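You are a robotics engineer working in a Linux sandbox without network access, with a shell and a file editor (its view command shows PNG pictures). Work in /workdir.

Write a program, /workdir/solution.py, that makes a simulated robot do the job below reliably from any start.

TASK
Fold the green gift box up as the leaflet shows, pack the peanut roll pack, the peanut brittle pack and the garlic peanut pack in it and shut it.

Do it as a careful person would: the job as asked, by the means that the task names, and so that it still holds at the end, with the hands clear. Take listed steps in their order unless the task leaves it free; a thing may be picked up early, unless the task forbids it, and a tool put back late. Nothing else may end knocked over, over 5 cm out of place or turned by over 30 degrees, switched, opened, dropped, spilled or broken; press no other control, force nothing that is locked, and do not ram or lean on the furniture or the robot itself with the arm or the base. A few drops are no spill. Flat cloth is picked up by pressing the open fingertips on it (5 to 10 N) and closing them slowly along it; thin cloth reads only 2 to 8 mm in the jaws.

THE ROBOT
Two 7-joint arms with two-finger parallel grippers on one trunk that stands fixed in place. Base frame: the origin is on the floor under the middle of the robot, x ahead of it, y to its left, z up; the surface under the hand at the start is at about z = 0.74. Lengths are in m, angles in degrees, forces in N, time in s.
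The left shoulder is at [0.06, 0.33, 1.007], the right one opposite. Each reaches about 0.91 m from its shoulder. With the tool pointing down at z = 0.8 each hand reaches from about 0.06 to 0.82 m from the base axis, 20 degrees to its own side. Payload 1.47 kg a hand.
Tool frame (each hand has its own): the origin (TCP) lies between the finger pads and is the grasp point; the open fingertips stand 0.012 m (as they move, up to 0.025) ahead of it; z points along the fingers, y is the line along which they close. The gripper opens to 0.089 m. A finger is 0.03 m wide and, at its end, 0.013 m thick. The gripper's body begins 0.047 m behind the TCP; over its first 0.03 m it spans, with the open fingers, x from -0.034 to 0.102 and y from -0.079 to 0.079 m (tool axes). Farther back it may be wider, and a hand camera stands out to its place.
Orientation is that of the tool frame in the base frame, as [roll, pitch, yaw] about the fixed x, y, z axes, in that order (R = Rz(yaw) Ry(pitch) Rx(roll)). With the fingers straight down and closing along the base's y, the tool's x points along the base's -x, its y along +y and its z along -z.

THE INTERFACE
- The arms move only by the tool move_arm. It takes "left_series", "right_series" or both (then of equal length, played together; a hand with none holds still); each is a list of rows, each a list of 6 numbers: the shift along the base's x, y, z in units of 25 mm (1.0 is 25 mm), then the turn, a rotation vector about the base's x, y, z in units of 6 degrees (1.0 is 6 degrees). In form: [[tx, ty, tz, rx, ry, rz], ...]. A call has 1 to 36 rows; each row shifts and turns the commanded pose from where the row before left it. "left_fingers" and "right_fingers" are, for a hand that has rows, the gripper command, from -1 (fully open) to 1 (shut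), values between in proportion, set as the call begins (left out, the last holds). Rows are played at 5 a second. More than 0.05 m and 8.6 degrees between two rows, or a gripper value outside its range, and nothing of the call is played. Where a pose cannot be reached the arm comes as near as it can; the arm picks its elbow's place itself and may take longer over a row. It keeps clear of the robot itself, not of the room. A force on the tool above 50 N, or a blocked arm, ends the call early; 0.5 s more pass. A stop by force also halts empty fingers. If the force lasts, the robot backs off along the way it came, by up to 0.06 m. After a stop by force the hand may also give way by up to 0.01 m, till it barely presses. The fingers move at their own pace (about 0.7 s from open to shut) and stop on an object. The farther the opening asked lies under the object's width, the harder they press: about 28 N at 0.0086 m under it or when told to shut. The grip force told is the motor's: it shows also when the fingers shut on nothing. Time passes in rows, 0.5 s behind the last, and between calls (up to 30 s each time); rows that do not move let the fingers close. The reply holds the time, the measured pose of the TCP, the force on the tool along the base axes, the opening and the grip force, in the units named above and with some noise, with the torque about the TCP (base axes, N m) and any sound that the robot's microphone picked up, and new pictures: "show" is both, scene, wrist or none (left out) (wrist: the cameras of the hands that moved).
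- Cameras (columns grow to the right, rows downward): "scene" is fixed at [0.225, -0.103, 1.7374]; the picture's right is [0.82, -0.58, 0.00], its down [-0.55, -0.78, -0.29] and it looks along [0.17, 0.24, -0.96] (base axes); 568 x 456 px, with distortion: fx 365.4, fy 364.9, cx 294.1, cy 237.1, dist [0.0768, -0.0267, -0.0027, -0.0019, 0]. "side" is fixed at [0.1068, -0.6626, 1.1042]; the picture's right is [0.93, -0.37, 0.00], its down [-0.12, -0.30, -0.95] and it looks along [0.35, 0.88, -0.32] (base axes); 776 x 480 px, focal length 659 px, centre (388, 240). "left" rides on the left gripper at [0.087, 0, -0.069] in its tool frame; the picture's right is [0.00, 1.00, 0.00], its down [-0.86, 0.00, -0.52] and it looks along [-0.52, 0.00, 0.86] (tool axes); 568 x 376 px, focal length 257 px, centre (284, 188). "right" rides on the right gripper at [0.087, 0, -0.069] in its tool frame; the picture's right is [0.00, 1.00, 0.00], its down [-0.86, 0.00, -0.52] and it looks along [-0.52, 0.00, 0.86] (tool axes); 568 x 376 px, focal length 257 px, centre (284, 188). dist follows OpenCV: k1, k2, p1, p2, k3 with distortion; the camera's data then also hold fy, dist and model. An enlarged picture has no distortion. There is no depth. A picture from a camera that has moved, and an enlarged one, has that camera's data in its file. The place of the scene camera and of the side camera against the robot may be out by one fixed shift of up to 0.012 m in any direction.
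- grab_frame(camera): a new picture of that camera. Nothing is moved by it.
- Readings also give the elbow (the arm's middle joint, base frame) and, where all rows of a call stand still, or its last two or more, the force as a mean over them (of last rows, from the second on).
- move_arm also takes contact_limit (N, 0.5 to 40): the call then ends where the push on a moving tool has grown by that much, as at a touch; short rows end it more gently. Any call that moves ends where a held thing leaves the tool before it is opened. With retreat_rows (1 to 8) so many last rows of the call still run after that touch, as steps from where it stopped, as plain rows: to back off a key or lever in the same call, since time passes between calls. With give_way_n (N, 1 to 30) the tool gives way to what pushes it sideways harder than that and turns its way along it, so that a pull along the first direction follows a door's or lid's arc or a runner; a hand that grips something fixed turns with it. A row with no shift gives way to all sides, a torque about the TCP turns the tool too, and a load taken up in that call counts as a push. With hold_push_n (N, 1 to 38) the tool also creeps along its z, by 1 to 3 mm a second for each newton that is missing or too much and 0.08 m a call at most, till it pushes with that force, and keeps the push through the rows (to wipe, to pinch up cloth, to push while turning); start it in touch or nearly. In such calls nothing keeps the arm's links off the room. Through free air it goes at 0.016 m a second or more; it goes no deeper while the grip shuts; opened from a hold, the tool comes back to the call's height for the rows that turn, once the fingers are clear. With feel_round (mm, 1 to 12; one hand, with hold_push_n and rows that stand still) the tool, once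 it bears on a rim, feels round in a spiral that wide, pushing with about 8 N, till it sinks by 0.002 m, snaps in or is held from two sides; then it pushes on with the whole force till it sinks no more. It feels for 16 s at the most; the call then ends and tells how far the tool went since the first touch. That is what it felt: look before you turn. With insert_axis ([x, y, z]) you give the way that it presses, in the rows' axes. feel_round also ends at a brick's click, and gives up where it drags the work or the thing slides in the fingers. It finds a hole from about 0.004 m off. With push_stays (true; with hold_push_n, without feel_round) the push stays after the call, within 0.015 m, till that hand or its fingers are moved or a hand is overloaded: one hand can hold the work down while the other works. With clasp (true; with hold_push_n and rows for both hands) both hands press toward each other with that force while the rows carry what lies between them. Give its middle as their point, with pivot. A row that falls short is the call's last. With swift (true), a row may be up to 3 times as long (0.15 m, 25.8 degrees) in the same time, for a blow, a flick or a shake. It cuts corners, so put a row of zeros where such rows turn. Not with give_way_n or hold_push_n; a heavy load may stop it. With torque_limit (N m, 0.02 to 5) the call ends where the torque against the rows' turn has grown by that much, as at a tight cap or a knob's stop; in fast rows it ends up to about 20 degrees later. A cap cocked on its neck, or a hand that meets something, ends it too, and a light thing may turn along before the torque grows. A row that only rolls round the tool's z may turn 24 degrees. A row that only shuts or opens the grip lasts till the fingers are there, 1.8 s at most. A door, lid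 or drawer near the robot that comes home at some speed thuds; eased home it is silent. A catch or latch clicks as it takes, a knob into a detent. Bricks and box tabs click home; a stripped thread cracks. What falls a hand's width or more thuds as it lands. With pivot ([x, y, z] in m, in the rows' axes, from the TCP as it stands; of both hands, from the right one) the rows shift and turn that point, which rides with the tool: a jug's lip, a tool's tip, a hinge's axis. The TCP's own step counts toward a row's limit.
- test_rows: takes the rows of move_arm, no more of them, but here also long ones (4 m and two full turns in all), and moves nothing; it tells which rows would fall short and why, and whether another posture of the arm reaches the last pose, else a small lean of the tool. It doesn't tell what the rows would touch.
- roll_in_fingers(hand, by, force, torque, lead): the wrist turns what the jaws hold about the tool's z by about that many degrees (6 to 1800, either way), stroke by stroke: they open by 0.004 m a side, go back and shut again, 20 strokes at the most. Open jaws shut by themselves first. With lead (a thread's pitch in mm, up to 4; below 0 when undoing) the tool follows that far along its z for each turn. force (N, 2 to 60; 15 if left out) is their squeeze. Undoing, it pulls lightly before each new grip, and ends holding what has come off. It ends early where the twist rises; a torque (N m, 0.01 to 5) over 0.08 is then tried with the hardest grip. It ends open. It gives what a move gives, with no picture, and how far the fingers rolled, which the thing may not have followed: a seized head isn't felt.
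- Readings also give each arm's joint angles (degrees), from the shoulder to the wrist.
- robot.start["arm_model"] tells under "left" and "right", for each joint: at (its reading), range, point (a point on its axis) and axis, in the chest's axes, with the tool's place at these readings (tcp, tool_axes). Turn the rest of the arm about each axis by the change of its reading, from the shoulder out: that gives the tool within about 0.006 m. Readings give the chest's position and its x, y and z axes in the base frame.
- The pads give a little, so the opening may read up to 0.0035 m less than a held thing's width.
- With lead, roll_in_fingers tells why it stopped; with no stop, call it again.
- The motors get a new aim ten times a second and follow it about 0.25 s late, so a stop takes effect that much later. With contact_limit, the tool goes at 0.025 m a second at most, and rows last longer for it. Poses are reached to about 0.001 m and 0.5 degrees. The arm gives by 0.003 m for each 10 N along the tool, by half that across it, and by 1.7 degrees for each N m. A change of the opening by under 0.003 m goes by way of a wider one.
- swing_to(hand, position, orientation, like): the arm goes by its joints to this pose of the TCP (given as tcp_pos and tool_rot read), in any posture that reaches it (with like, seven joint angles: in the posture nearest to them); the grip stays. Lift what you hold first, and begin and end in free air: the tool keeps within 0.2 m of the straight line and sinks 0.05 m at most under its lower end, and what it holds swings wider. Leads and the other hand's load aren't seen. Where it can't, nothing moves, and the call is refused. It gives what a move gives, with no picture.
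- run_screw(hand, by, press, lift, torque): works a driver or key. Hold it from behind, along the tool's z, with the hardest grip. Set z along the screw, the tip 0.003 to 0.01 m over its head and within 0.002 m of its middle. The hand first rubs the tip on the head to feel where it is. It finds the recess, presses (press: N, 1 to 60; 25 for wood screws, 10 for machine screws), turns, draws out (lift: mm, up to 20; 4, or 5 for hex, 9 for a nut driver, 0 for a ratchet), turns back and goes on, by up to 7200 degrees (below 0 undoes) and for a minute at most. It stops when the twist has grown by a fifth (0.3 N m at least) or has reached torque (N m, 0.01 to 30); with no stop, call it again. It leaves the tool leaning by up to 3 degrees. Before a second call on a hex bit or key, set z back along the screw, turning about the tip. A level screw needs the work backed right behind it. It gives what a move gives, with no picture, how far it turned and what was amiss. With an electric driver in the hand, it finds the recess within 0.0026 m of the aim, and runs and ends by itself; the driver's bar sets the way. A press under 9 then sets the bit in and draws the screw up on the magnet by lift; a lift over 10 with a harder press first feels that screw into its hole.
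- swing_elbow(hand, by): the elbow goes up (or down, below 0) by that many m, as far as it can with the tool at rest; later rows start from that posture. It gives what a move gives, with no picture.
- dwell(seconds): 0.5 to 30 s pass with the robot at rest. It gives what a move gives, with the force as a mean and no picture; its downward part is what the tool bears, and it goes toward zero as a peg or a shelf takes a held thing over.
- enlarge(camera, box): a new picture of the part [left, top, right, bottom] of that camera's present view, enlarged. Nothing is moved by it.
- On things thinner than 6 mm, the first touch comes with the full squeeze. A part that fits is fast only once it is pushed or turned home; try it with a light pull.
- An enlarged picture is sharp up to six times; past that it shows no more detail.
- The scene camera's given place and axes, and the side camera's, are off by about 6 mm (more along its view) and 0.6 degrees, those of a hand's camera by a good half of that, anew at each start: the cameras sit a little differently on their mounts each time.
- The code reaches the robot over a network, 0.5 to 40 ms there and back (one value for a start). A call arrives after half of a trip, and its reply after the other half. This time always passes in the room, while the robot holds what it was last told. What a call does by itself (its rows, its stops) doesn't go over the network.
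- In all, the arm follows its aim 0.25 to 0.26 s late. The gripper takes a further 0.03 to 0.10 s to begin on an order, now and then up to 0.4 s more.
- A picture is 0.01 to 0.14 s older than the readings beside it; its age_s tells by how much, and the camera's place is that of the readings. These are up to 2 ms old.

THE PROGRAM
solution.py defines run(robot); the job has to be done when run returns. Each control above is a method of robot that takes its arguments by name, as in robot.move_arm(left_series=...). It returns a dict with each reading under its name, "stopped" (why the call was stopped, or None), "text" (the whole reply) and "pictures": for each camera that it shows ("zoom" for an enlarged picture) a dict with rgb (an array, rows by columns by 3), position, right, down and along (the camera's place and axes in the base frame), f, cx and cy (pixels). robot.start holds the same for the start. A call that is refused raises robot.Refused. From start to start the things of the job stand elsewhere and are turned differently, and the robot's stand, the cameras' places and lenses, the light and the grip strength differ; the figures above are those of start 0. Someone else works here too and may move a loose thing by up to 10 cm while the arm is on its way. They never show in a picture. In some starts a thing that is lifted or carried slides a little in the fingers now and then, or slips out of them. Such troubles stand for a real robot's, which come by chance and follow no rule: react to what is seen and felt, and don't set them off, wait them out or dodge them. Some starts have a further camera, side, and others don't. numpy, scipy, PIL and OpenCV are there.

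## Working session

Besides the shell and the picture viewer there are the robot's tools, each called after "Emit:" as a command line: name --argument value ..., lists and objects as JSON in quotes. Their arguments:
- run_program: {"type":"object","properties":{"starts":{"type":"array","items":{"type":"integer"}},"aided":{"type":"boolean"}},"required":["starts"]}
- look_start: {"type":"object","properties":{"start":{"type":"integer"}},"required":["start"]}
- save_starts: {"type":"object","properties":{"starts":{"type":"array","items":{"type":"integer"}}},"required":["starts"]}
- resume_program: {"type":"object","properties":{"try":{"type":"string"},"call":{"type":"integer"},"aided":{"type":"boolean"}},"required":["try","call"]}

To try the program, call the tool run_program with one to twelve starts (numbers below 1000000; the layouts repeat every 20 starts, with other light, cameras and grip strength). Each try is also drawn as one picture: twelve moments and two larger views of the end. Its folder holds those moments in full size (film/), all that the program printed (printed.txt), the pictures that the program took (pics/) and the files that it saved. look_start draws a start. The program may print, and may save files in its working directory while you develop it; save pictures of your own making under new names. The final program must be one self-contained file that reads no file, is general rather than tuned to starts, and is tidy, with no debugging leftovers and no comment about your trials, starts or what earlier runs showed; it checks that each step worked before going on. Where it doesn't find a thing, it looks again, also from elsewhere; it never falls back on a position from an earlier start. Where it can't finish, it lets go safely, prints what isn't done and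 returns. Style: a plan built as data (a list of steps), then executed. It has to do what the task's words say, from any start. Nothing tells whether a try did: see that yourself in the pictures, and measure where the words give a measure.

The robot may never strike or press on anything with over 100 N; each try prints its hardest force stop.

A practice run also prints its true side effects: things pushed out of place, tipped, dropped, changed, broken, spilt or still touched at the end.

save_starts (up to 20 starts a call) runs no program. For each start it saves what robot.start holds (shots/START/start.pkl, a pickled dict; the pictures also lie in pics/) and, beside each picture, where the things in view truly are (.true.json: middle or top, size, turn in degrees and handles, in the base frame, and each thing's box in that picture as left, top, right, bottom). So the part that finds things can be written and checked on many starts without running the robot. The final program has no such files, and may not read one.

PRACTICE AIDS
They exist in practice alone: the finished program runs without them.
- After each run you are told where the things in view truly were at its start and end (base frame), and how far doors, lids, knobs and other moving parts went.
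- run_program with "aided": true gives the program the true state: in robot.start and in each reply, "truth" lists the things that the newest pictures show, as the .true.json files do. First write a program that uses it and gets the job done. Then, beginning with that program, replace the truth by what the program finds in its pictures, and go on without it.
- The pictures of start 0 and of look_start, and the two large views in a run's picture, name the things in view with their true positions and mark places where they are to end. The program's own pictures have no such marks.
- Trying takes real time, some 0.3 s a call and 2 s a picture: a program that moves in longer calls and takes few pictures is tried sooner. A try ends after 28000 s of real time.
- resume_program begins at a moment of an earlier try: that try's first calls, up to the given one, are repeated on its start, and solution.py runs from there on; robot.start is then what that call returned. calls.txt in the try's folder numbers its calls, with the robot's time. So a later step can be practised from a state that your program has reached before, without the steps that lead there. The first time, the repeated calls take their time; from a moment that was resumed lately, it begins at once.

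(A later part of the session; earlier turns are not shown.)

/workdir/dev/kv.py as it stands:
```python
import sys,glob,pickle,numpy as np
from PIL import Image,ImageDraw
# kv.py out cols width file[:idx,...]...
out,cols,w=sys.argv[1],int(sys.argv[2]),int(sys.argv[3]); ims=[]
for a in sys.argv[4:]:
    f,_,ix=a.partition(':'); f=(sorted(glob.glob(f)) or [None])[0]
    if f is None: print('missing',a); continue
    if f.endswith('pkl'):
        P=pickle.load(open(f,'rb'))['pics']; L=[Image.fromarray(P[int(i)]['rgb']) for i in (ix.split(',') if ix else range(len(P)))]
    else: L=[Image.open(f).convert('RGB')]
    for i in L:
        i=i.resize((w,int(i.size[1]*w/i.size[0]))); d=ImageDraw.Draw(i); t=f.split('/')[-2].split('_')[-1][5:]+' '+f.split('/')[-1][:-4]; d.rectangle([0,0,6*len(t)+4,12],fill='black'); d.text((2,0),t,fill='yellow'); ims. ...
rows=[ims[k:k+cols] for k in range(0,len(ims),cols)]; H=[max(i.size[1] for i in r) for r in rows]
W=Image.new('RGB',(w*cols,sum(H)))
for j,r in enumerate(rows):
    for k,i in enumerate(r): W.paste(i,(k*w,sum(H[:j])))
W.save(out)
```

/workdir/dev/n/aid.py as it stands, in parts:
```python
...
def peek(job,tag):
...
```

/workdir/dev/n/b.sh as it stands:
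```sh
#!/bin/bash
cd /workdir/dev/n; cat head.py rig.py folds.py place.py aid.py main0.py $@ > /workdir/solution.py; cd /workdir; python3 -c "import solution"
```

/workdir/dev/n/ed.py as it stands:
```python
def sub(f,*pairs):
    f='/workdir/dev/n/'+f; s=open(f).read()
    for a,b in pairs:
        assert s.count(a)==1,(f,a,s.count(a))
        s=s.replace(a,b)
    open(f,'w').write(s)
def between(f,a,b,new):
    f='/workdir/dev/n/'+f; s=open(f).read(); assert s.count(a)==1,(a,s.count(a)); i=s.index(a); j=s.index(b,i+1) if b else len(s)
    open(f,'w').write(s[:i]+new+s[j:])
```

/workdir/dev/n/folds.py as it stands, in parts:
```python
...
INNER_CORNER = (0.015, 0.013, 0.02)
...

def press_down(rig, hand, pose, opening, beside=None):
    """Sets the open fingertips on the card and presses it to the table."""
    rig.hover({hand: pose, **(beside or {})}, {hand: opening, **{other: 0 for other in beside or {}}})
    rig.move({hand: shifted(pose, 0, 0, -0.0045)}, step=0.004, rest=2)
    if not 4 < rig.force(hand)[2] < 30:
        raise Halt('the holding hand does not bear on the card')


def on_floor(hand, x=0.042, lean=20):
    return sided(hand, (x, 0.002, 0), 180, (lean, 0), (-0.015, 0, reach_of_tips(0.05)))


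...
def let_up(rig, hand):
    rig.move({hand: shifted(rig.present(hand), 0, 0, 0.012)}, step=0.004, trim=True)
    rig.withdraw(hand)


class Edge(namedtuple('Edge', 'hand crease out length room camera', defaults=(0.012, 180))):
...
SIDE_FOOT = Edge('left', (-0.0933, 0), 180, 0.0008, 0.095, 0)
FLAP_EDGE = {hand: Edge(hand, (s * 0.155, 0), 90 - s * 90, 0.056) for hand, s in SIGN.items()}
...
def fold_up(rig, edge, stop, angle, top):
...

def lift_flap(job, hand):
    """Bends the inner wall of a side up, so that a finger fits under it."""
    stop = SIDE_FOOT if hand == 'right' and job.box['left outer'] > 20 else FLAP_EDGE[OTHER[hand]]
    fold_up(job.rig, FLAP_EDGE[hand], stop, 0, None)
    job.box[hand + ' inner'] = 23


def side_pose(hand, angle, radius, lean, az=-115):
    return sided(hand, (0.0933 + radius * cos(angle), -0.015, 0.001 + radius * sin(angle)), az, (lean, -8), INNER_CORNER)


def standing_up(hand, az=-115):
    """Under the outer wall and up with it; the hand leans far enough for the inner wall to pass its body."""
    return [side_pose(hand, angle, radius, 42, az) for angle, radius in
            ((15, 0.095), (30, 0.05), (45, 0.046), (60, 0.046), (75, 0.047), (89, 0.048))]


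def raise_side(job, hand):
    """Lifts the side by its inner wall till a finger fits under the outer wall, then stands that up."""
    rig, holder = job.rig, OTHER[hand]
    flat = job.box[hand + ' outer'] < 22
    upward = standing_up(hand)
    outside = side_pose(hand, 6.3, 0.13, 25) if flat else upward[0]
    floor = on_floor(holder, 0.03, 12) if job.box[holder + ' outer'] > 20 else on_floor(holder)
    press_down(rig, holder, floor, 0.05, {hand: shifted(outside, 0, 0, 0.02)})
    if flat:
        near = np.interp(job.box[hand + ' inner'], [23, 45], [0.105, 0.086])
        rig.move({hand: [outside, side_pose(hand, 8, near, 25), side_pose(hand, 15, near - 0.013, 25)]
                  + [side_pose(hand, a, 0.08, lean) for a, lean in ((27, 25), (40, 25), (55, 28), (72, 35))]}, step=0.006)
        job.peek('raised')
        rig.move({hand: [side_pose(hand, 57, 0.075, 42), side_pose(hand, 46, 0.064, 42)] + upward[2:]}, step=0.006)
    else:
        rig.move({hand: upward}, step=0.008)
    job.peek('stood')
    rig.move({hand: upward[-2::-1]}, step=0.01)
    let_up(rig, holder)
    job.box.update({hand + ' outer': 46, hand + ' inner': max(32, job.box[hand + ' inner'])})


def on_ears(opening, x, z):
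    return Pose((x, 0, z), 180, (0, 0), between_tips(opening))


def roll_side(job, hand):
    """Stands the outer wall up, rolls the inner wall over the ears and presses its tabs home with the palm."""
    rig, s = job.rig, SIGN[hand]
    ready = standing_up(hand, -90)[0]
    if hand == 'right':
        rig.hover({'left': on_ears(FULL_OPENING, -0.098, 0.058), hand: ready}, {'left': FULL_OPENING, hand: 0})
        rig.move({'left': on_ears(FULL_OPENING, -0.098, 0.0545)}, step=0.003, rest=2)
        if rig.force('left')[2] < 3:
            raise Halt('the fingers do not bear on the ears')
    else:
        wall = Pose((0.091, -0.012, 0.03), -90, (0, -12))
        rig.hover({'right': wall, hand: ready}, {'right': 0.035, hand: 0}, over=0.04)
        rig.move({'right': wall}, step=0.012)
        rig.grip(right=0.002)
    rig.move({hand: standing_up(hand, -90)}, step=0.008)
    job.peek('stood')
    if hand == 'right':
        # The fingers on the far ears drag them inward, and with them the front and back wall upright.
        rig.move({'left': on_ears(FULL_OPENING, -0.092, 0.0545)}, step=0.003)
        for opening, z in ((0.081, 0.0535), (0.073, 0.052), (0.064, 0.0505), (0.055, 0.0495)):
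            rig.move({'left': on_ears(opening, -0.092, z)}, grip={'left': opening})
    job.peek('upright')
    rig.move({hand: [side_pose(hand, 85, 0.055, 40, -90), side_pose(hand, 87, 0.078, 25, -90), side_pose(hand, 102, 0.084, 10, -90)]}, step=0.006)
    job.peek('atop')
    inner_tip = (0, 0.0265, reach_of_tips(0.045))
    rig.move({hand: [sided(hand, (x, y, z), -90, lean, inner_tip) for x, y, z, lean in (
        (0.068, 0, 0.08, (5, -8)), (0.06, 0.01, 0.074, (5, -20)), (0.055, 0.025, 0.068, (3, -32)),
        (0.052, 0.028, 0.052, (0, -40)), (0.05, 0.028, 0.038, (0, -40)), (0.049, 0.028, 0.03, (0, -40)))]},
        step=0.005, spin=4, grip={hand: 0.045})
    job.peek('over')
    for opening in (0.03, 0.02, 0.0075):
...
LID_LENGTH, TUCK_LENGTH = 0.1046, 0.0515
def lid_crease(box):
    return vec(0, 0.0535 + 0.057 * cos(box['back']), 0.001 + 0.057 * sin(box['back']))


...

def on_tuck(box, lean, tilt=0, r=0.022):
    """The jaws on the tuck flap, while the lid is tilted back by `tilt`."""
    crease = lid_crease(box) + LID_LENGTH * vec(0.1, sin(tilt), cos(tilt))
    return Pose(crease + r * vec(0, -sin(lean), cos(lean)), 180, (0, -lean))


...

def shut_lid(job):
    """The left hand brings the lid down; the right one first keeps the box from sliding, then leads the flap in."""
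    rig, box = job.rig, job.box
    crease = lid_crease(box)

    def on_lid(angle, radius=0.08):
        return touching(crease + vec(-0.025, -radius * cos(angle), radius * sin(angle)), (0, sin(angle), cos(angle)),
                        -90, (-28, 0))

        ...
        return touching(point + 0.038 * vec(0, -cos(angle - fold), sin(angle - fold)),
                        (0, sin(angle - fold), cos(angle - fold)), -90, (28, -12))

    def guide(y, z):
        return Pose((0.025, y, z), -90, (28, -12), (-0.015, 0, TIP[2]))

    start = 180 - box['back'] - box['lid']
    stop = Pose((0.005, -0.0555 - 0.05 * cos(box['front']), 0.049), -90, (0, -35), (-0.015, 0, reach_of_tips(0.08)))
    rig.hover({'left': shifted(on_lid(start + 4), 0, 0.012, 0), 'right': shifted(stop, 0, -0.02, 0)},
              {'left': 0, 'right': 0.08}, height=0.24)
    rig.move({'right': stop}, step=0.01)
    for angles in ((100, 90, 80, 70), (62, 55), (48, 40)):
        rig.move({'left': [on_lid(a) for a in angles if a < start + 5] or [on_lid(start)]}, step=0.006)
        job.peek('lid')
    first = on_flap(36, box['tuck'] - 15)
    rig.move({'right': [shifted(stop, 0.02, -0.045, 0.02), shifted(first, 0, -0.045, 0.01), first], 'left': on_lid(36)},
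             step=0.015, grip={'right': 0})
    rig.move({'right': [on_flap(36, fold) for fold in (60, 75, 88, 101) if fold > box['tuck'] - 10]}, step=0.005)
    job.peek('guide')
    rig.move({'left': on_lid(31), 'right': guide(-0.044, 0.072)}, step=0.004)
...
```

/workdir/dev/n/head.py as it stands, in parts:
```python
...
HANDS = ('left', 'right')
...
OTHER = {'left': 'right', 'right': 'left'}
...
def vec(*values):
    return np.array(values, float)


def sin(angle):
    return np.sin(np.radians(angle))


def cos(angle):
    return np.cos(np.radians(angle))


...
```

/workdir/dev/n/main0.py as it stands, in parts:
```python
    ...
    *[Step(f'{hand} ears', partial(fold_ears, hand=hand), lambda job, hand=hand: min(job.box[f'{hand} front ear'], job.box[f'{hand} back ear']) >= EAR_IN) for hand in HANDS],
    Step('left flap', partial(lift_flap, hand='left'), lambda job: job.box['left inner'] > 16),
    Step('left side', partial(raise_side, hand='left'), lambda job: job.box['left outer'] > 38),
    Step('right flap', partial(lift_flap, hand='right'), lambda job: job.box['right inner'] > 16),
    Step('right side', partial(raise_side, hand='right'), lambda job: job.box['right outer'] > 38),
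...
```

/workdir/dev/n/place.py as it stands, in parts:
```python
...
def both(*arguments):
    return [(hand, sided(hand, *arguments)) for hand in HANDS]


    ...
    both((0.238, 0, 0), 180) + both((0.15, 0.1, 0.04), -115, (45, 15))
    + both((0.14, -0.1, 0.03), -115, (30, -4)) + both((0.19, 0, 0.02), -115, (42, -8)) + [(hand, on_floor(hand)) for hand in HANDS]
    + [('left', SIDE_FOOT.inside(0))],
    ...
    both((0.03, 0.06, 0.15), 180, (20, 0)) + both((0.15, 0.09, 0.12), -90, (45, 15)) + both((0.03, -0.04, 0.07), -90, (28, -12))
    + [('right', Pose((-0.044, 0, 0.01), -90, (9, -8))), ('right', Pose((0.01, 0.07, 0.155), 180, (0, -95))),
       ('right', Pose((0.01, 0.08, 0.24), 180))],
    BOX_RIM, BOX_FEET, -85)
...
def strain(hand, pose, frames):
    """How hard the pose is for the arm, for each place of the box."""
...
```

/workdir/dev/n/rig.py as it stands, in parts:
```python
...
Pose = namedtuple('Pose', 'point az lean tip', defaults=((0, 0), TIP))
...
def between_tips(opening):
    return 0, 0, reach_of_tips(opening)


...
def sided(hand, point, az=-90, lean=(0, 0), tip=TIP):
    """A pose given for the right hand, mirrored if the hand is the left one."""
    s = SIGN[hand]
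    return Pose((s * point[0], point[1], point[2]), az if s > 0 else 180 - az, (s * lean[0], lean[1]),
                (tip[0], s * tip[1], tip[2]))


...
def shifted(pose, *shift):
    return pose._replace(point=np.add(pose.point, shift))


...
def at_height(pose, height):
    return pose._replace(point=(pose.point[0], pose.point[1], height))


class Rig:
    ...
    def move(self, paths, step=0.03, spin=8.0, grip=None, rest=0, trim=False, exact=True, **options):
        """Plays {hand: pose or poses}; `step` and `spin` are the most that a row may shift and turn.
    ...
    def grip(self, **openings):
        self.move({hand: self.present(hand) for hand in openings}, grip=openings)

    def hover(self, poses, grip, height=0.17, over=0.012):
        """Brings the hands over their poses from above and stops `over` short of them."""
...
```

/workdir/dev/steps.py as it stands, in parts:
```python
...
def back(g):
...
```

```bash
cd /workdir; PYTHONPATH=dev/n python3 - <<'E'
from ed import *
between('folds.py','def lift_flap(job, hand):','def on_ears(','''def lift_flap(job, hand):
    """Stands the inner wall of a side up as a handle for the outer wall."""
    stop = SIDE_FOOT if hand == 'right' and job.box['left outer'] > 20 else FLAP_EDGE[OTHER[hand]]
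    fold_up(job.rig, FLAP_EDGE[hand], stop, job.box[hand + ' inner'], 105)
    job.box[hand + ' inner'] = 50


def on_inner_wall(hand, angle, out=0.0):
    """The jaws on the upright inner wall, while the outer wall stands at that angle."""
    return sided(hand, (0.0933 + 0.0618 * cos(angle) + out, -0.018, 0.029 + 0.0618 * sin(angle)), 90)


def raise_side(job, hand):
    """Takes the inner wall in the jaws and draws the outer wall upright by it."""
    rig, box, holder = job.rig, job.box, OTHER[hand]
    start = box[hand + ' outer']
    around = on_inner_wall(hand, start, 0.028 * cos(start + box[hand + ' top'] + box[hand + ' inner']))
    floor = on_floor(holder, 0.03, 12) if box[holder + ' outer'] > 20 else on_floor(holder)
    press_down(rig, holder, floor, 0.05, {hand: shifted(around, 0, 0, 0.035)}, 0.07)
    rig.move({hand: around}, step=0.012)
    rig.move({hand: on_inner_wall(hand, start)}, step=0.006, grip={hand: 0.02})
    rig.grip(**{hand: 0})
    job.peek('handle')
    rig.move({hand: [on_inner_wall(hand, a) for a in range(15, 91, 15) if a > start]}, step=0.008)
    job.peek('stood')
    rig.move({hand: [on_inner_wall(hand, a) for a in (75, 60, 48)]}, step=0.012)
    rig.grip(**{hand: 0.05})
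    rig.move({hand: shifted(on_inner_wall(hand, 48), 0, 0, 0.045)}, step=0.015)
    let_up(rig, holder)
    box.update({hand + ' outer': 46, hand + ' inner': 35})


def side_pose(hand, angle, radius, lean):
    return sided(hand, (0.0933 + radius * cos(angle), -0.015, 0.001 + radius * sin(angle)), -90, (lean, -8), INNER_CORNER)


def standing_up(hand):
    """Under the outer wall and up with it; the hand leans far enough for the inner wall to pass its body."""
    return [side_pose(hand, angle, radius, 42) for angle, radius in
            ((15, 0.095), (30, 0.05), (45, 0.046), (60, 0.046), (75, 0.047), (89, 0.048))]


''')
sub('folds.py',("def press_down(rig, hand, pose, opening, beside=None):","def press_down(rig, hand, pose, opening, beside=None, beside_opening=0):"),
("{other: 0 for other in beside or {}}","dict.fromkeys(beside or {}, beside_opening)"),
("ready = standing_up(hand, -90)[0]","ready = standing_up(hand)[0]"),
("rig.move({hand: standing_up(hand, -90)}, step=0.008)","rig.move({hand: standing_up(hand)}, step=0.008)"),
("[side_pose(hand, 85, 0.055, 40, -90), side_pose(hand, 87, 0.078, 25, -90), side_pose(hand, 102, 0.084, 10, -90)]","[side_pose(hand, 85, 0.055, 40), side_pose(hand, 87, 0.078, 25), side_pose(hand, 102, 0.084, 10)]"),
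)
between('folds.py','def on_tuck(','def shut_lid(','''def on_tuck(hand, box, lean, tilt, r=0.022):
    """The jaws on the tuck flap, while the lid is tilted back by `tilt`."""
    crease = lid_crease(box) + vec(0.03, LID_LENGTH * sin(tilt), LID_LENGTH * cos(tilt))
    return sided(hand, crease + r * vec(0, -sin(lean), cos(lean)), 0, (0, -lean))


def on_rim(hand):
    return sided(hand, (0.091, -0.01, 0.0585), 0, (0, 0), between_tips(0.04))


def fold_tuck(job, hand='right'):
    """Takes the flap in the jaws and turns it past square, partly by tilting the lid back."""
    rig, box, holder = job.rig, job.box, OTHER[hand]
    tilt = 90 - box['back'] - box['lid']
    lean = max(0, box['tuck'] - tilt)
    pose = partial(on_tuck, hand, box)
    rig.hover({hand: pose(lean, tilt, 0.075), holder: at_height(on_rim(holder), 0.1)}, {hand: 0.06, holder: 0.04},
              height=0.26, over=0.005)
    press_down(rig, holder, on_rim(holder), 0.04)
    rig.move({hand: pose(lean, tilt)}, step=0.012)
    rig.grip(**{hand: 0})
    rig.move({hand: [pose(lean + k * (64 - lean), tilt + k * (55 - tilt)) for k in np.linspace(0.2, 1, 5)]}, step=0.01, spin=5)
    job.peek('tuck turned')
    rig.move({hand: [pose(50, 40), pose(38, 25)]}, step=0.012, spin=5)
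    rig.grip(**{hand: 0.04})
    rig.move({hand: pose(38, 25, 0.09)}, step=0.015)
    let_up(rig, holder)
    box.update(tuck=58, lid=-15)


''')
sub('folds.py',("shifted(on_lid(start + 4), 0, 0.012, 0)","shifted(on_lid(start + 4), 0, 0.012 + max(0, -0.03 * cos(start)), 0)"),("(100, 90, 80, 70), (62, 55)","(115, 100, 90, 80, 70), (62, 55)"))
sub('place.py',("standing_up(hand, -90)[0]","standing_up(hand)[0]"),
("both((0.19, 0, 0.02), -115, (42, -8)) + [(hand, on_floor(hand)) for hand in HANDS]","[(hand, pose) for hand in HANDS for pose in (on_floor(hand), on_inner_wall(hand, 0))]"),
("""('right', Pose((0.01, 0.07, 0.155), 180, (0, -95))),
       ('right', Pose((0.01, 0.08, 0.24), 180))],""","""('right', Pose((0.03, 0.125, 0.128), 0, (0, -64))),
       ('right', Pose((0.03, 0.08, 0.24), 0)), ('left', on_rim('left'))],"""))
sub('main0.py',("lambda job: job.box['left inner'] > 16","lambda job: job.box['left inner'] > 40 or job.box['left outer'] > 38"),("lambda job: job.box['right inner'] > 16","lambda job: job.box['right inner'] > 40 or job.box['right outer'] > 38"))
E
cat > /tmp/r.py <<'E'
FIRST='left flap'; RESUME={'front':70,'back':64,'left inner':24}
PEEK=('handle','stood','atop','over','pinched','pressed','seated','tuck','lid','guide','home','let','halt')
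E
dev/n/b.sh /tmp/r.py; cat dev/n/plantest.py; python3 dev/n/plantest.py
```

```text
import json,glob
src=''.join(open('/workdir/dev/n/%s.py'%n).read() for n in ('head','rig','folds','place'))
exec(src)
EDGE=[.255,.20,.24,.18,.305,.295,.26,.19,.35,.355,.205,.23,.21,.205,.235,.235,.255,.25,.295,.255]
BOARD=[.01,-.04,-.05,-.13,-.23,-.15,-.09,.06,-.17,-.17,-.14,-.23,-.04,-.24,-.01,-.21,-.13,-.04,-.14,.05]
TR={16:(.48,-.29,-96),17:(.46,-.08,-5),19:(.48,-.1,-19),4:(.46,-.26,90),9:(.68,-.28,0),13:(.44,-.31,105),18:(.52,-.14,80)}
def true_room(s,tray):
    X,Y=np.meshgrid(MAP_ORIGIN[0]+MAP_CELL*np.arange(MAP_SHAPE[0]),MAP_ORIGIN[1]+MAP_CELL*np.arange(MAP_SHAPE[1]),indexing='ij')
    e=EDGE[s]; free=(X>e)&(X<e+.465)&~((X>e+.42)&(Y<BOARD[s]))
    u=(X-tray[0])*cos(tray[2])+(Y-tray[1])*sin(tray[2]); v=-(X-tray[0])*sin(tray[2])+(Y-tray[1])*cos(tray[2])
    free&=~((abs(u)<.065)&(abs(v)<.135))
    return room_in(free)
if __name__=='__main__':
  import time
  for s in range(20):
    T={}
    for f in glob.glob(f'/workdir/shots/{s}/pics/*.true.json'):
        for t in json.load(open(f))['things']: T[t['name']]=t
    b=T['green gift box']; tr=T.get('snack tray'); tray=(*tr['centre'][:2],tr['yaw']) if tr else TR[s]
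    room=true_room(s,tray); fr=(*b['centre'][:2],b['yaw']); out='%2d (%.2f %.2f %4.0f)'%(s,*fr); t0=time.time()
    for st,box in ((WALLS_STAGE,{'front':0,'back':0,'right outer':0}),(SIDES_STAGE,{'front':76,'back':76,'right outer':0}),(ROLL_STAGE['right'],{'front':70,'back':65,'right outer':45}),(ROLL_STAGE['left'],{'front':85,'back':85,'right outer':90}),(LID_STAGE,{'front':85,'back':85,'right outer':90})):
        out+=' |'
        for k in range(3):
            r=best_carry(room,st,fr,box)
            if r is None: break
            fr=r[1]; out+=' %s(%.2f %.2f %4.0f)'%('w' if r[0] is None else CLASPS.index(r[0]),*fr)
        H=np.array([fr]); out+=' c%.0f r%.0f'%(stage_cost(room,st,H)[0],crowding(room.card,st.rim,H)[0]+crowding(room.feet,st.feet,H)[0])
    print(out,'%.1fs'%(time.time()-t0))
 0 (0.47 0.22   19) | 0(0.46 0.15  -40) c3 r0 | w(0.52 0.18  -90) c2 r0 | c1 r0 | w(0.54 0.13  -75) c2 r0 | w(0.53 0.04  -90) c19 r14 2.9s
 1 (0.33 0.21 -109) | 2(0.44 0.11  -35) 0(0.43 0.12  -35) c4 r0 | w(0.52 0.18  -90) c2 r0 | w(0.51 0.13  -90) c0 r0 | w(0.49 0.09  -80) c6 r0 | w(0.47 0.07  -90) c5 r1 3.6s
 2 (0.41 0.30  -94) | 0(0.45 0.20  -40) 0(0.45 0.19  -40) c7 r0 | w(0.51 0.30  -90) c13 r0 | w(0.53 0.23  -75) c1 r0 | w(0.53 0.14  -75) c4 r1 | w(0.46 0.14  -90) c48 r12 3.0s
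 3 (0.40 0.20  -76) | 2(0.42 -0.01    0) 0(0.41 0.11  -35) c7 r0 | w(0.50 0.15  -95) c2 r0 | w(0.49 0.11  -90) c0 r0 | w(0.47 -0.02  -95) c1 r0 | c2 r0 2.6s
 4 (0.46 0.09 -110) | 2(0.45 0.09  -55) c0 r0 | w(0.51 0.16  -95) c1 r0 | w(0.53 0.06  -90) c0 r0 | w(0.57 -0.03  -90) c0 r0 | w(0.50 -0.02  -90) c0 r0 2.2s
 5 (0.47 0.12  -73) | 2(0.45 0.09  -55) c0 r0 | w(0.51 0.16  -95) c1 r0 | w(0.57 0.07  -90) c0 r0 | w(0.52 -0.03  -90) c0 r0 | c1 r0 2.5s
 6 (0.43 0.17  -49) | 0(0.46 0.11  -45) c0 r0 | w(0.51 0.16  -95) c1 r0 | w(0.52 0.07  -90) c0 r0 | w(0.52 0.02  -85) c0 r0 | c2 r0 2.1s
 7 (0.41 0.18  -23) | 0(0.42 0.13  -30) c8 r0 | w(0.47 0.19 -105) c8 r0 | w(0.46 0.17  -70) c1 r0 | w(0.46 0.06  -90) c9 r1 | c5 r1 2.3s
 8 (0.56 0.14  -26) | 0(0.47 0.11  -50) c0 r0 | w(0.51 0.16  -95) c1 r0 | w(0.53 0.06  -90) c0 r0 | w(0.53 -0.03  -90) c0 r0 | c1 r0 2.7s
 9 (0.54 0.12  -52) | 3(0.52 0.07  -50) 0(0.47 0.11  -50) c0 r0 | w(0.51 0.16  -95) c1 r0 | w(0.57 0.02  -90) c0 r0 | c1 r0 | w(0.49 0.01  -90) c1 r0 2.7s
10 (0.40 0.12  -27) | 0(0.42 0.13  -40) c3 r0 | w(0.51 0.16  -95) c1 r0 | w(0.50 0.12  -90) c0 r0 | w(0.51 0.02  -85) c0 r0 | c2 r0 2.3s
11 (0.38 0.04  -56) | 0(0.45 0.11  -40) c1 r0 | w(0.51 0.16  -95) c1 r0 | w(0.50 0.06  -90) c0 r0 | w(0.51 -0.04  -90) c0 r0 | c1 r0 2.6s
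12 (0.44 0.21   27) | 0(0.44 0.12  -35) c3 r0 | w(0.52 0.22  -90) c3 r0 | w(0.50 0.17  -80) c0 r0 | w(0.50 0.09  -80) c4 r0 | w(0.48 0.07  -90) c4 r0 3.1s
13 (0.38 -0.01 -121) | 2(0.35 0.03  -75) 0(0.42 0.13  -40) c3 r0 | w(0.51 0.16  -95) c1 r0 | w(0.51 0.13  -90) c0 r0 | w(0.51 -0.03  -90) c0 r0 | c0 r0 3.0s
14 (0.39 0.30  -46) | 0(0.45 0.16  -40) c3 r0 | w(0.52 0.23  -90) c3 r1 | w(0.55 0.18  -90) c0 r0 | w(0.52 0.12  -75) c4 r0 | w(0.47 0.10  -95) c15 r1 2.8s
15 (0.42 0.14  -35) | 0(0.45 0.11  -40) c1 r0 | w(0.51 0.16  -95) c1 r0 | w(0.51 0.04  -90) c0 r0 | c2 r0 | c2 r0 2.0s
16 (0.37 0.06  -79) | 2(0.44 0.09  -50) c1 r0 | w(0.51 0.16  -95) c1 r0 | w(0.51 0.06  -90) c0 r0 | w(0.52 -0.03  -90) c0 r0 | c1 r0 2.5s
17 (0.36 0.29  -78) | 0(0.46 0.25  -45) 0(0.46 0.22  -45) c19 r6 | w(0.49 0.32  -90) c11 r0 | w(0.56 0.18  -90) c0 r0 | w(0.53 0.19  -70) c6 r0 | w(0.45 0.17  -95) c77 r4 2.6s
18 (0.44 0.18 -114) | 2(0.46 0.15  -55) c2 r0 | w(0.52 0.20  -90) c2 r0 | w(0.55 0.17  -90) c0 r0 | w(0.56 0.06  -80) c0 r0 | w(0.49 0.07  -90) c4 r0 1.8s
19 (0.45 0.22  -35) | 0(0.45 0.20  -40) c10 r0 | w(0.51 0.29  -90) c9 r1 | w(0.57 0.23  -90) c0 r0 | w(0.54 0.17  -75) c5 r0 | w(0.47 0.14  -90) c41 r2 1.9s
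```

Emit:
resume_program --try "048_start8" --call 184 --aided true

```text
start 8: the program ran to its end; ended at 907 s after 370 calls; force stops 2, the hardest at 56 N; side effects: none; picture: runs/054_start8/film.png
truly, at the start (base frame, m): green gift box middle [0.563, 0.14, 0.741], turned -26.0 degrees; peanut roll pack middle [0.61, -0.249, 0.754], turned 152.0 degrees; green gift box inside top [0.564, 0.144, 0.742], turned -26.0 degrees; peanut brittle pack middle [0.569, -0.32, 0.754], turned 149.0 degrees; garlic peanut pack middle [0.527, -0.391, 0.754], turned 146.0 degrees; green gift box left front ear middle [0.425, 0.118, 0.741], turned to -0.0 degrees (shut 90.0, open 0.0); green gift box left outer wall middle [0.453, 0.194, 0.741], turned to -0.0 degrees (shut 90.0, open 0.0); green gift box left wall top middle [0.426, 0.207, 0.741], turned to 0.0 degrees (shut 90.0, open 0.0); green gift box left inner wall middle [0.398, 0.221, 0.741], turned to 0.0 degrees (shut 90.0, open 0.0); green gift box front wall middle [0.527, 0.067, 0.741], turned to 0.0 degrees (shut 90.0, open 0.0); green gift box left back ear middle [0.496, 0.263, 0.741], turned to 0.0 degrees (shut 90.0, open 0.0); snack tray middle [0.569, -0.32, 0.746], turned 150.0 degrees; green gift box back wall middle [0.599, 0.214, 0.741], turned to -0.0 degrees (shut 90.0, open 0.0); green gift box left lid wing middle [0.54, 0.334, 0.741], turned to 0.0 degrees (shut 90.0, open 0.0); green gift box right front ear middle [0.63, 0.017, 0.741], turned to -0.0 degrees (shut 90.0, open 0.0); green gift box lid middle [0.635, 0.286, 0.741], turned to -0.0 degrees (shut 90.0, open 0.0)
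truly, at the end (base frame, m): green gift box middle [0.578, -0.036, 0.741], turned -113.0 degrees; peanut roll pack middle [0.591, 0.013, 0.752], turned 162.0 degrees; green gift box inside top [0.582, -0.037, 0.742], turned -113.0 degrees; peanut brittle pack middle [0.557, -0.093, 0.752], turned 164.0 degrees; garlic peanut pack middle [0.573, -0.039, 0.752], turned 166.0 degrees; green gift box right lid wing middle [0.59, -0.139, 0.856], turned to 75.5 degrees (shut 90.0, open 0.0); green gift box tuck flap middle [0.645, -0.064, 0.916], turned to 60.4 degrees (shut 90.0, open 0.0); green gift box right wall top middle [0.542, -0.12, 0.798], turned to 92.2 degrees (shut 90.0, open 0.0); green gift box lid middle [0.643, -0.063, 0.847], turned to -21.9 degrees (shut 90.0, open 0.0); green gift box left lid wing middle [0.663, 0.03, 0.855], turned to 65.6 degrees (shut 90.0, open 0.0); green gift box right outer wall middle [0.541, -0.122, 0.77], turned to 89.5 degrees (shut 90.0, open 0.0); green gift box right inner wall middle [0.543, -0.117, 0.77], turned to 87.1 degrees (shut 90.0, open 0.0); green gift box left wall top middle [0.614, 0.048, 0.798], turned to 91.5 degrees (shut 90.0, open 0.0); green gift box left front ear middle [0.586, 0.06, 0.768], turned to 89.5 degrees (shut 90.0, open 0.0); green gift box front wall middle [0.529, -0.015, 0.769], turned to 89.7 degrees (shut 90.0, open 0.0); green gift box left outer wall middle [0.615, 0.05, 0.77], turned to 89.5 degrees (shut 90.0, open 0.0)
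truly, parts that move: green gift box left front ear turns from 90 (shut) to 0 (open) degrees: -0 at the start, -0 to 98.3 on the way, 89.5 at the end; green gift box left outer wall turns from 90 (shut) to 0 (open) degrees: -0 at the start, -0 to 93.2 on the way, 89.5 at the end; green gift box left wall top turns from 90 (shut) to 0 (open) degrees: 0 at the start, -3.1 to 92.8 on the way, 91.5 at the end; green gift box left inner wall turns from 90 (shut) to 0 (open) degrees: 0 at the start, 0 to 139.8 on the way, 87.8 at the end; green gift box front wall turns from 90 (shut) to 0 (open) degrees: 0 at the start, 0 to 91.3 on the way, 89.7 at the end; green gift box left back ear turns from 90 (shut) to 0 (open) degrees: 0 at the start, 0 to 96.9 on the way, 89.5 at the end; green gift box back wall turns from 90 (shut) to 0 (open) degrees: -0 at the start, -0 to 91.4 on the way, 91.3 at the end; green gift box left lid wing turns from 90 (shut) to 0 (open) degrees: 0 at the start, -0.7 to 152.7 on the way, 65.6 at the end
.  3.] [-0.  0. -0.] [ -5.  28.  40. 113. -24.  48. 138.] [ -4.  30.  43.  78. -20.  80. 128.]
 > 302 halt back=84 front=89 LBE=90 LFE=90 LI=90 LO=90 LT=90 LW=72 lid=9 RW=76 tuck=-7 | off -12.0 19.1 yaw -7.2 | F [-1 -1  3] [0 0 0]
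 > 314 tuck back=88 LFE=90 LT=90 LW=70 lid=9 RBE=89 RFE=90 RI=88 RO=90 RT=92 RW=76 tuck=-7 | off -12.2 18.7 yaw -7.0 [('r', [-62, 22, 12], 88, 0), ('b', [51, 14, 12], 86, 0), ('p', [-4, 20, 12], 87, 0)] | F [0 0 0] [-1 -1  0]
   !! 321 stopped in row 8 (left hand): the force on the tool passed its limit at 56 N (the readings are from after the stop); the commanded pose is now the measured one
  HALT tuck stopped in row 8 (left hand): the force on the tool passed its limit at 56 N (the readings are from after the stop); the commanded pose is now the measured one [-91.  -0.  78.] [ 32.  45. 241.] [-1. -0. -0.] [-0.  0. -0.] [ -5.  26.  36. 110. -22.  46. 127.] [ -6.  30.  46.  80. -21.  79. 138.]
 > 323 halt back=84 front=89 LBE=89 LFE=90 LI=86 LO=90 LT=93 LW=69 lid=13 RW=76 tuck=-7 | off 10.8 17.0 yaw -12.4 | F [-1  0  0] [0 0 0]
 > 335 tuck back=90 LFE=90 LT=92 LW=75 lid=12 RBE=89 RFE=90 RI=87 RO=90 RT=92 RW=76 tuck=-7 | off 11.4 17.8 yaw -13.0 [('r', [-41, 22, 12], 84, 0), ('b', [70, 10, 12], 83, 0), ('p', [15, 17, 12], 84, 0)] | F [0 0 0] [-1  1  0]
 > 347 tuck turned back=91 front=90 LBE=90 LFE=90 LI=88 LO=90 LT=92 LW=66 lid=-53 RW=76 tuck=119 | off -3.1 20.1 yaw -3.5 | F [-1 -3  5] [2 8 9]
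 > 359 tuck back=81 LFE=90 LT=92 LW=66 lid=-22 RBE=90 RFE=90 RI=87 RO=90 RT=92 RW=76 tuck=60 | off -3.1 19.9 yaw -3.0 [('r', [-53, 16, 12], 92, 0), ('b', [58, 20, 12], 94, 0), ('p', [2, 17, 12], 96, 0)] | F [ 1  0 -1] [0 0 0]
   !! 360 left hand out of reach, approached as far as the arm can: row 7 (row 7: the arm is stretched; short by 0.012 m and 2.0 degrees)
   !! 361 left hand out of reach, approached as far as the arm can: row 1 (row 1: the arm is stretched; short by 0.011 m and 1.0 degrees)
  HALT shut a pose is out of reach [-49.  75. 244.] [ 28. -79. 213.] [-1.  0.  0.] [-0. -1. -1.] [  10.   66.   68.   22.  -37.   97. -158.] [-61.  -2. 104. 121. -31.  48. -96.]
 > 363 halt back=91 front=90 LT=92 LW=66 lid=-22 RFE=90 RI=87 RO=90 RT=92 RW=76 tuck=60 | off 0.2 0.4 yaw -0.4 | F [-1  0  0] [ 0 -1 -1]
 > 370 shut back=81 LFE=90 LT=92 LW=66 lid=-22 RBE=90 RFE=90 RI=87 RO=90 RT=92 RW=76 tuck=60 | off 0.0 0.0 yaw 0.0 [('r', [-50, -7, 12], 95, 0), ('b', [61, 3, 12], 97, 0), ('p', [5, -3, 12], 99, 0)] | F [1 0 0] [-1 -1 -1]
GIVE UP shut 370
```

```bash
cd /workdir; cut -c1-270 runs/054_start8/printed.txt; ls runs/054_start8 | tr '\n' ' '
```

```text
 > 8 resume back=66 LBE=75 LFE=76 LI=25 RBE=75 RFE=74 tuck=6 | off 0.2 0.2 yaw 0.0 | F [1 1 1] [-1  0  0]
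 > 21 left flap back=66 LBE=75 LFE=76 LI=42 RBE=75 RFE=74 tuck=6 | off -0.0 -1.0 yaw 0.0 | F [0 0 0] [ 1 -1  0]
 > 31 handle back=65 front=70 LBE=74 LFE=76 LI=79 LO=3 LT=8 RBE=75 RFE=74 | off -1.0 0.4 yaw 0.2 | F [-1  0  0] [0 0 0]
 > 34 stood back=65 front=70 LBE=89 LFE=89 LO=89 LT=-3 RBE=75 RFE=74 | off 0.0 0.4 yaw 0.2 z 2 tilt 1 | F [-1  1 -1] [ 1 -1  4]
 > 46 left side back=65 LBE=75 LFE=76 LI=30 LO=41 RBE=75 RFE=74 tuck=6 | off -0.4 -0.5 yaw 0.0 | F [0 1 0] [ 1 -1  0]
  . 59 arc60 LBE=94 LFE=95 LI=43 LO=92 LT=4 RBE=75 RFE=74 RI=51 RO=2 RT=13 | F [-2.7 -0.8  2.5] [ 1.2 -0.4  0.9] [-121.5    0.4    1.1] [181.   -0.2  44.7]
 > 71 right flap back=65 LBE=75 LFE=76 LI=30 LO=52 RFE=74 RI=40 tuck=6 | off 0.0 1.0 yaw 0.0 | F [0 1 0] [ 0 -1  0]
 > 80 handle back=65 front=69 LBE=75 LFE=76 LO=51 RBE=74 RFE=74 RI=78 RO=4 RT=9 | off -0.0 0.9 yaw 0.4 | F [-1 -2 11] [-1  0  0]
 > 83 stood back=65 front=69 LBE=75 LFE=76 LO=51 RBE=89 RFE=89 RI=3 RO=89 RT=-3 | off 1.3 0.9 yaw 0.2 z 2 tilt 1 | F [ 0 -2 13] [ 2  1 -4]
 > 96 right side back=66 LBE=75 LFE=76 LI=30 LO=51 RFE=74 RI=30 tuck=6 | off 0.5 -0.0 yaw 0.0 | F [0 0 0] [ 1  0 -1]
 > 103 stood back=63 LBE=74 LFE=76 LI=30 LO=51 RBE=89 RFE=89 RI=30 RO=89 | off 0.2 0.2 yaw 0.3 | F [-2  1  8] [1 0 0]
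 > 111 atop back=81 LBE=82 LFE=89 LI=30 LO=51 RFE=90 RI=40 RO=89 RT=5 | off 0.2 0.2 yaw 0.3 | F [0 0 7] [0 0 0]
 > 114 over back=81 LBE=82 LFE=89 LI=30 LO=51 RBE=90 RFE=90 RI=127 RO=90 RT=9 | off 0.2 0.5 yaw 0.0 | F [-1 -1  8] [-1  0  1]
 > 119 pinched back=81 LBE=81 LFE=88 LI=30 LO=51 RBE=90 RFE=90 RI=127 RO=90 RT=52 | off 1.9 0.8 yaw -0.3 z 1 tilt 1 | F [ 0 -1  8] [-3 -1  0]
   !! 126 heard: click, click
 > 128 pressed back=83 LBE=81 LFE=88 LI=30 LO=48 RBE=90 RFE=90 RI=93 RO=90 RT=88 | off 1.2 2.2 yaw 0.3 | F [ 1 -2  7] [ 9 -8 40]
 > 141 right roll back=83 LFE=88 LI=30 RFE=90 RI=93 RO=90 RT=87 tuck=6 | off -0.3 2.3 yaw -1.0 | F [0 1 1] [1 0 1]
   carry None [  0.53  -0.03 -90.  ]
 > 154 place B2 back=84 LI=30 RBE=89 RFE=90 RI=93 RO=90 RT=86 tuck=6 | off 0.4 -3.5 yaw 0.0 | F [0 0 0] [0 0 0]
 > 161 stood back=83 LBE=89 LFE=89 LI=30 LO=86 RBE=90 RFE=90 RI=94 RO=90 RT=87 | off 1.3 0.5 yaw 0.0 | F [-1  0  0] [ 1  0 -1]
 > 164 atop back=84 LBE=90 LFE=90 LI=35 LO=90 RBE=90 RFE=90 RI=94 RO=90 RT=87 | off 1.3 0.5 yaw 0.0 | F [-1  1  1] [0 1 0]
 > 167 over back=83 LBE=89 LFE=89 LI=128 LO=88 LT=9 RBE=89 RFE=90 RI=94 RO=90 RT=87 | off 0.6 0.5 yaw 0.0 | F [ 0 -1  0] [-1  1  0]
 > 173 pinched back=84 LBE=90 LFE=90 LI=128 LO=90 LT=48 RBE=89 RFE=90 RI=94 RO=90 RT=87 | off -1.4 -0.2 yaw 0.3 z 1 tilt 1 | F [2 0 0] [-3  0  0]
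   !! 176 heard: click, click
 > 178 pressed back=84 LBE=90 LFE=90 LI=92 LO=90 LT=88 RBE=89 RFE=90 RI=94 RO=90 RT=87 | off 0.3 0.5 yaw 0.0 | F [-3 -3 18] [1 0 0]
 > 190 left roll back=84 LFE=90 LT=87 RBE=89 RFE=90 RI=94 RO=90 RT=86 tuck=6 | off 0.0 0.0 yaw 0.0 | F [1 0 0] [-1  0  1]
 > 202 seated [ 0.5 -1.  -0.3] 0.0398 [('roll', [0.529, 0.015, 0.755], -179.0, 9), ('brittle', [0.569, -0.32, 0.754], 149.0, 0), ('peanut', [0.527, -0.391, 0.754], 146.0, 0)]
 > 210 roll back=84 LFE=90 LT=87 RBE=89 RFE=90 RI=94 RO=90 RT=86 tuck=6 | off 0.0 0.0 yaw 0.0 [('r', [-45, 3, 12], 90, 0)] | F [-1  1  1] [0 0 0]
 > 222 seated [ 0.5  0.9 -0.5] 0.0395 [('roll', [0.529, 0.015, 0.752], -180.0, 0), ('brittle', [0.532, -0.074, 0.755], 179.0, 9), ('peanut', [0.527, -0.391, 0.754], 146.0, 0)]
 > 230 brittle back=84 LFE=90 LT=87 RBE=89 RFE=90 RI=94 RO=90 RT=86 tuck=6 | off 0.0 0.0 yaw 0.0 [('r', [-45, 3, 12], 90, 0), ('b', [44, 6, 12], 90, 0)] | F [1 0 0] [1 0 0]
 > 243 room back=84 LFE=90 LT=87 RBE=89 RFE=90 RI=94 RO=90 RT=86 tuck=6 | off 0.0 0.0 yaw 0.0 [('r', [-57, 2, 12], 90, 0), ('b', [59, 6, 12], 90, 0)] | F [0 0 1] [-1  0  0]
 > 255 seated [0.2 0.1 0.7] 0.0397 [('roll', [0.528, 0.027, 0.752], 180.0, 0), ('brittle', [0.532, -0.089, 0.752], -180.0, 0), ('peanut', [0.532, -0.031, 0.752], 180.0, 0)]
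 > 263 garlic back=84 LFE=90 LT=87 RBE=89 RFE=90 RI=94 RO=90 RT=86 tuck=6 | off 0.0 0.0 yaw 0.0 [('r', [-57, 2, 12], 90, 0), ('b', [59, 6, 12], 90, 0), ('p', [1, 6, 12], 90, 0)] | F [ 0 -1  0] [-1 -1  0]
 > 278 right wing back=85 LFE=90 LT=87 RBE=89 RFE=90 RI=94 RO=90 RT=86 RW=78 | off -1.0 -1.2 yaw -1.0 | F [ 1 -1  0] [ 1  1 -1]
 > 293 left wing back=85 LFE=90 LT=87 LW=77 RBE=89 RFE=90 RI=94 RO=90 RT=86 RW=78 | off 1.0 -2.3 yaw 1.0 | F [ 1 -1 -1] [-1  1  0]
   !! 300 stopped in row 7 (left hand): the force on the tool passed its limit at 50 N (the readings are from after the stop); the commanded pose is now the measured one
  HALT tuck stopped in row 7 (left hand): the force on the tool passed its limit at 50 N (the readings are from after the stop); the commanded pose is now the measured one [-89. -14.  56.] [ 30.  66. 244.] [-1. -1.  3.] [-0.  0. -0.] [ -5.  28.  40. 113. -24.  48. 138.]
 > 302 halt back=84 front=89 LBE=90 LFE=90 LI=90 LO=90 LT=90 LW=72 lid=9 RW=76 tuck=-7 | off -12.0 19.1 yaw -7.2 | F [-1 -1  3] [0 0 0]
 > 314 tuck back=88 LFE=90 LT=90 LW=70 lid=9 RBE=89 RFE=90 RI=88 RO=90 RT=92 RW=76 tuck=-7 | off -12.2 18.7 yaw -7.0 [('r', [-62, 22, 12], 88, 0), ('b', [51, 14, 12], 86, 0), ('p', [-4, 20, 12], 87, 0)] | F [0 0 0] [-1 -1  0]
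   !! 321 stopped in row 8 (left hand): the force on the tool passed its limit at 56 N (the readings are from after the stop); the commanded pose is now the measured one
  HALT tuck stopped in row 8 (left hand): the force on the tool passed its limit at 56 N (the readings are from after the stop); the commanded pose is now the measured one [-91.  -0.  78.] [ 32.  45. 241.] [-1. -0. -0.] [-0.  0. -0.] [ -5.  26.  36. 110. -22.  46. 127.]
 > 323 halt back=84 front=89 LBE=89 LFE=90 LI=86 LO=90 LT=93 LW=69 lid=13 RW=76 tuck=-7 | off 10.8 17.0 yaw -12.4 | F [-1  0  0] [0 0 0]
 > 335 tuck back=90 LFE=90 LT=92 LW=75 lid=12 RBE=89 RFE=90 RI=87 RO=90 RT=92 RW=76 tuck=-7 | off 11.4 17.8 yaw -13.0 [('r', [-41, 22, 12], 84, 0), ('b', [70, 10, 12], 83, 0), ('p', [15, 17, 12], 84, 0)] | F [0 0 0] [-1  1  0]
 > 347 tuck turned back=91 front=90 LBE=90 LFE=90 LI=88 LO=90 LT=92 LW=66 lid=-53 RW=76 tuck=119 | off -3.1 20.1 yaw -3.5 | F [-1 -3  5] [2 8 9]
 > 359 tuck back=81 LFE=90 LT=92 LW=66 lid=-22 RBE=90 RFE=90 RI=87 RO=90 RT=92 RW=76 tuck=60 | off -3.1 19.9 yaw -3.0 [('r', [-53, 16, 12], 92, 0), ('b', [58, 20, 12], 94, 0), ('p', [2, 17, 12], 96, 0)] | F [ 1  0 -1] [0 0 0]
   !! 360 left hand out of reach, approached as far as the arm can: row 7 (row 7: the arm is stretched; short by 0.012 m and 2.0 degrees)
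   !! 361 left hand out of reach, approached as far as the arm can: row 1 (row 1: the arm is stretched; short by 0.011 m and 1.0 degrees)
  HALT shut a pose is out of reach [-49.  75. 244.] [ 28. -79. 213.] [-1.  0.  0.] [-0. -1. -1.] [  10.   66.   68.   22.  -37.   97. -158.] [-61.  -2. 104. 121. -31.  48. -96.]
 > 363 halt back=91 front=90 LT=92 LW=66 lid=-22 RFE=90 RI=87 RO=90 RT=92 RW=76 tuck=60 | off 0.2 0.4 yaw -0.4 | F [-1  0  0] [ 0 -1 -1]
 > 370 shut back=81 LFE=90 LT=92 LW=66 lid=-22 RBE=90 RFE=90 RI=87 RO=90 RT=92 RW=76 tuck=60 | off 0.0 0.0 yaw 0.0 [('r', [-50, -7, 12], 95, 0), ('b', [61, 3, 12], 97, 0), ('p', [5, -3, 12], 99, 0)] | F [1 0 0] [-1 -1 -1]
GIVE UP shut 370
calls.txt film film.png k008_resume.pkl k021_left_flap.pkl k046_left_side.pkl k071_right_flap.pkl k096_right_side.pkl k141_right_roll.pkl k154_place_B2.pkl k190_left_roll.pkl k193_tray.pkl k202_seated.pkl k210_roll.pkl k213_tray.pkl k222_seated.pkl k230_brittle.pkl k243_room.pkl k246_tray.pkl k255_seated.pkl k263_garlic.pkl k278_right_wing.pkl k293_left_wing.pkl k314_tuck.pkl k335_tuck.pkl k359_tuck.pkl k370_shut.pkl p030_handle.jpg p033_stood.jpg p059_arc60.jpg p079_handle.jpg p082_stood.jpg p102_stood.jpg p110_atop.jpg p113_over.jpg p118_pinched.jpg p127_pressed.jpg p160_stood.jpg p163_atop.jpg p166_over.jpg p172_pinched.jpg p177_pressed.jpg p301_halt.jpg p322_halt.jpg p346_tuck_turned.jpg p362_halt.jpg pics printed.txt s030_handle.jpg s033_stood.jpg s079_handle.jpg s082_stood.jpg s102_stood.jpg s110_atop.jpg s113_over.jpg s118_pinched.jpg s127_pressed.jpg s160_stood.jpg s163_atop.jpg s166_over.jpg s172_pinched.jpg s177_pressed.jpg s301_halt.jpg s322_halt.jpg s346_tuck_turned.jpg s362_halt.jpg solution.py 
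```

```bash
cd /workdir; cat > /tmp/t.py <<'E'
import sys; sys.path.insert(0,'dev/n')
from plantest import *
poses={'lidtop':((0.03, 0.06, 0.15), 180, (20, 0)),'lidtop hov':((0.03, 0.06, 0.25), 180, (20, 0)),'wing':((0.15, 0.09, 0.12), -90, (45, 15)),'winghov':((0.18, 0.1, 0.25), -90, (45, 15)),'flap':((0.03, -0.04, 0.07), -90, (28, -12)),'pack':((-0.044, 0, 0.01), -90, (9, -8)),
'turn':((0.03,0.125,0.128),0,(0,-64)),'over':((0.03,0.08,0.24),0),'wall':((0.091,-0.02,0.035),-90,(0,-20)),'push':((0.025,0.115,0.13),-90,(28,0)),'pushhov':((0.025,0.115,0.2),-90,(28,0))}
F=np.array([(0.5,-0.03,-90),(0.47,0.05,-90),(0.5,0.1,-90),(0.5,0.2,-90),(0.46,0.2,-90),(0.5,0.2,-70),(0.5,0.2,-110),(0.46,0.26,-80)])
print(' '*18,*['%14s'%('%.2f %.2f %d'%tuple(f)) for f in F])
for k,a in poses.items():
    for h in HANDS: print('%12s %5s'%(k,h),*['%14.0f'%c for c in strain(h,sided(h,*a),F)])
E
python3 /tmp/t.py; python3 dev/kv.py v/m.png 3 560 runs/054_start8/s346_tuck_turned.jpg runs/054_start8/p346_tuck_turned.jpg runs/054_start8/s301_halt.jpg runs/054_start8/k359_tuck.pkl
```

```text
                   0.50 -0.03 -90  0.47 0.05 -90  0.50 0.10 -90  0.50 0.20 -90  0.46 0.20 -90  0.50 0.20 -70 0.50 0.20 -110  0.46 0.26 -80
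      lidtop  left              0              0              0              0              0              0              0              0
      lidtop right              0              0              0              1              0             18              0              3
  lidtop hov  left              0              0              0              0              0              0              0              0
  lidtop hov right              0              0              0              2              1            121              0             58
        wing  left              0              0              2              9             10              1            127             10
        wing right              0              0              0              0              0            240              0              1
     winghov  left              0              1              4             13             13              2            540             12
     winghov right              1              0              0              0              0            543              0              6
        flap  left              0              2              1              2             13             19             17             42
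        flap right              0              0              0              0              0              0              3              0
        pack  left              0              0              0              0              0              0              0              0
        pack right              0              0              0              1              3              1              2              9
        turn  left              0              0              0              0              2              0              0              3
        turn right              0              0              0             11             26              2             40             29
        over  left              1              0              0              0              0              0              0              0
        over right              0              1             17            364            156            614            159            678
        wall  left              0              1              1              2             34              6              9             74
        wall right              0              0              0              1              8              0             12             11
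        push  left              0              0              0              0              0              0              7              0
        push right              0              0              0              2              0            179              0             47
     pushhov  left              0              0              0              0              0              0              7              0
     pushhov right              0              0              0              3              1            277              0            101
```

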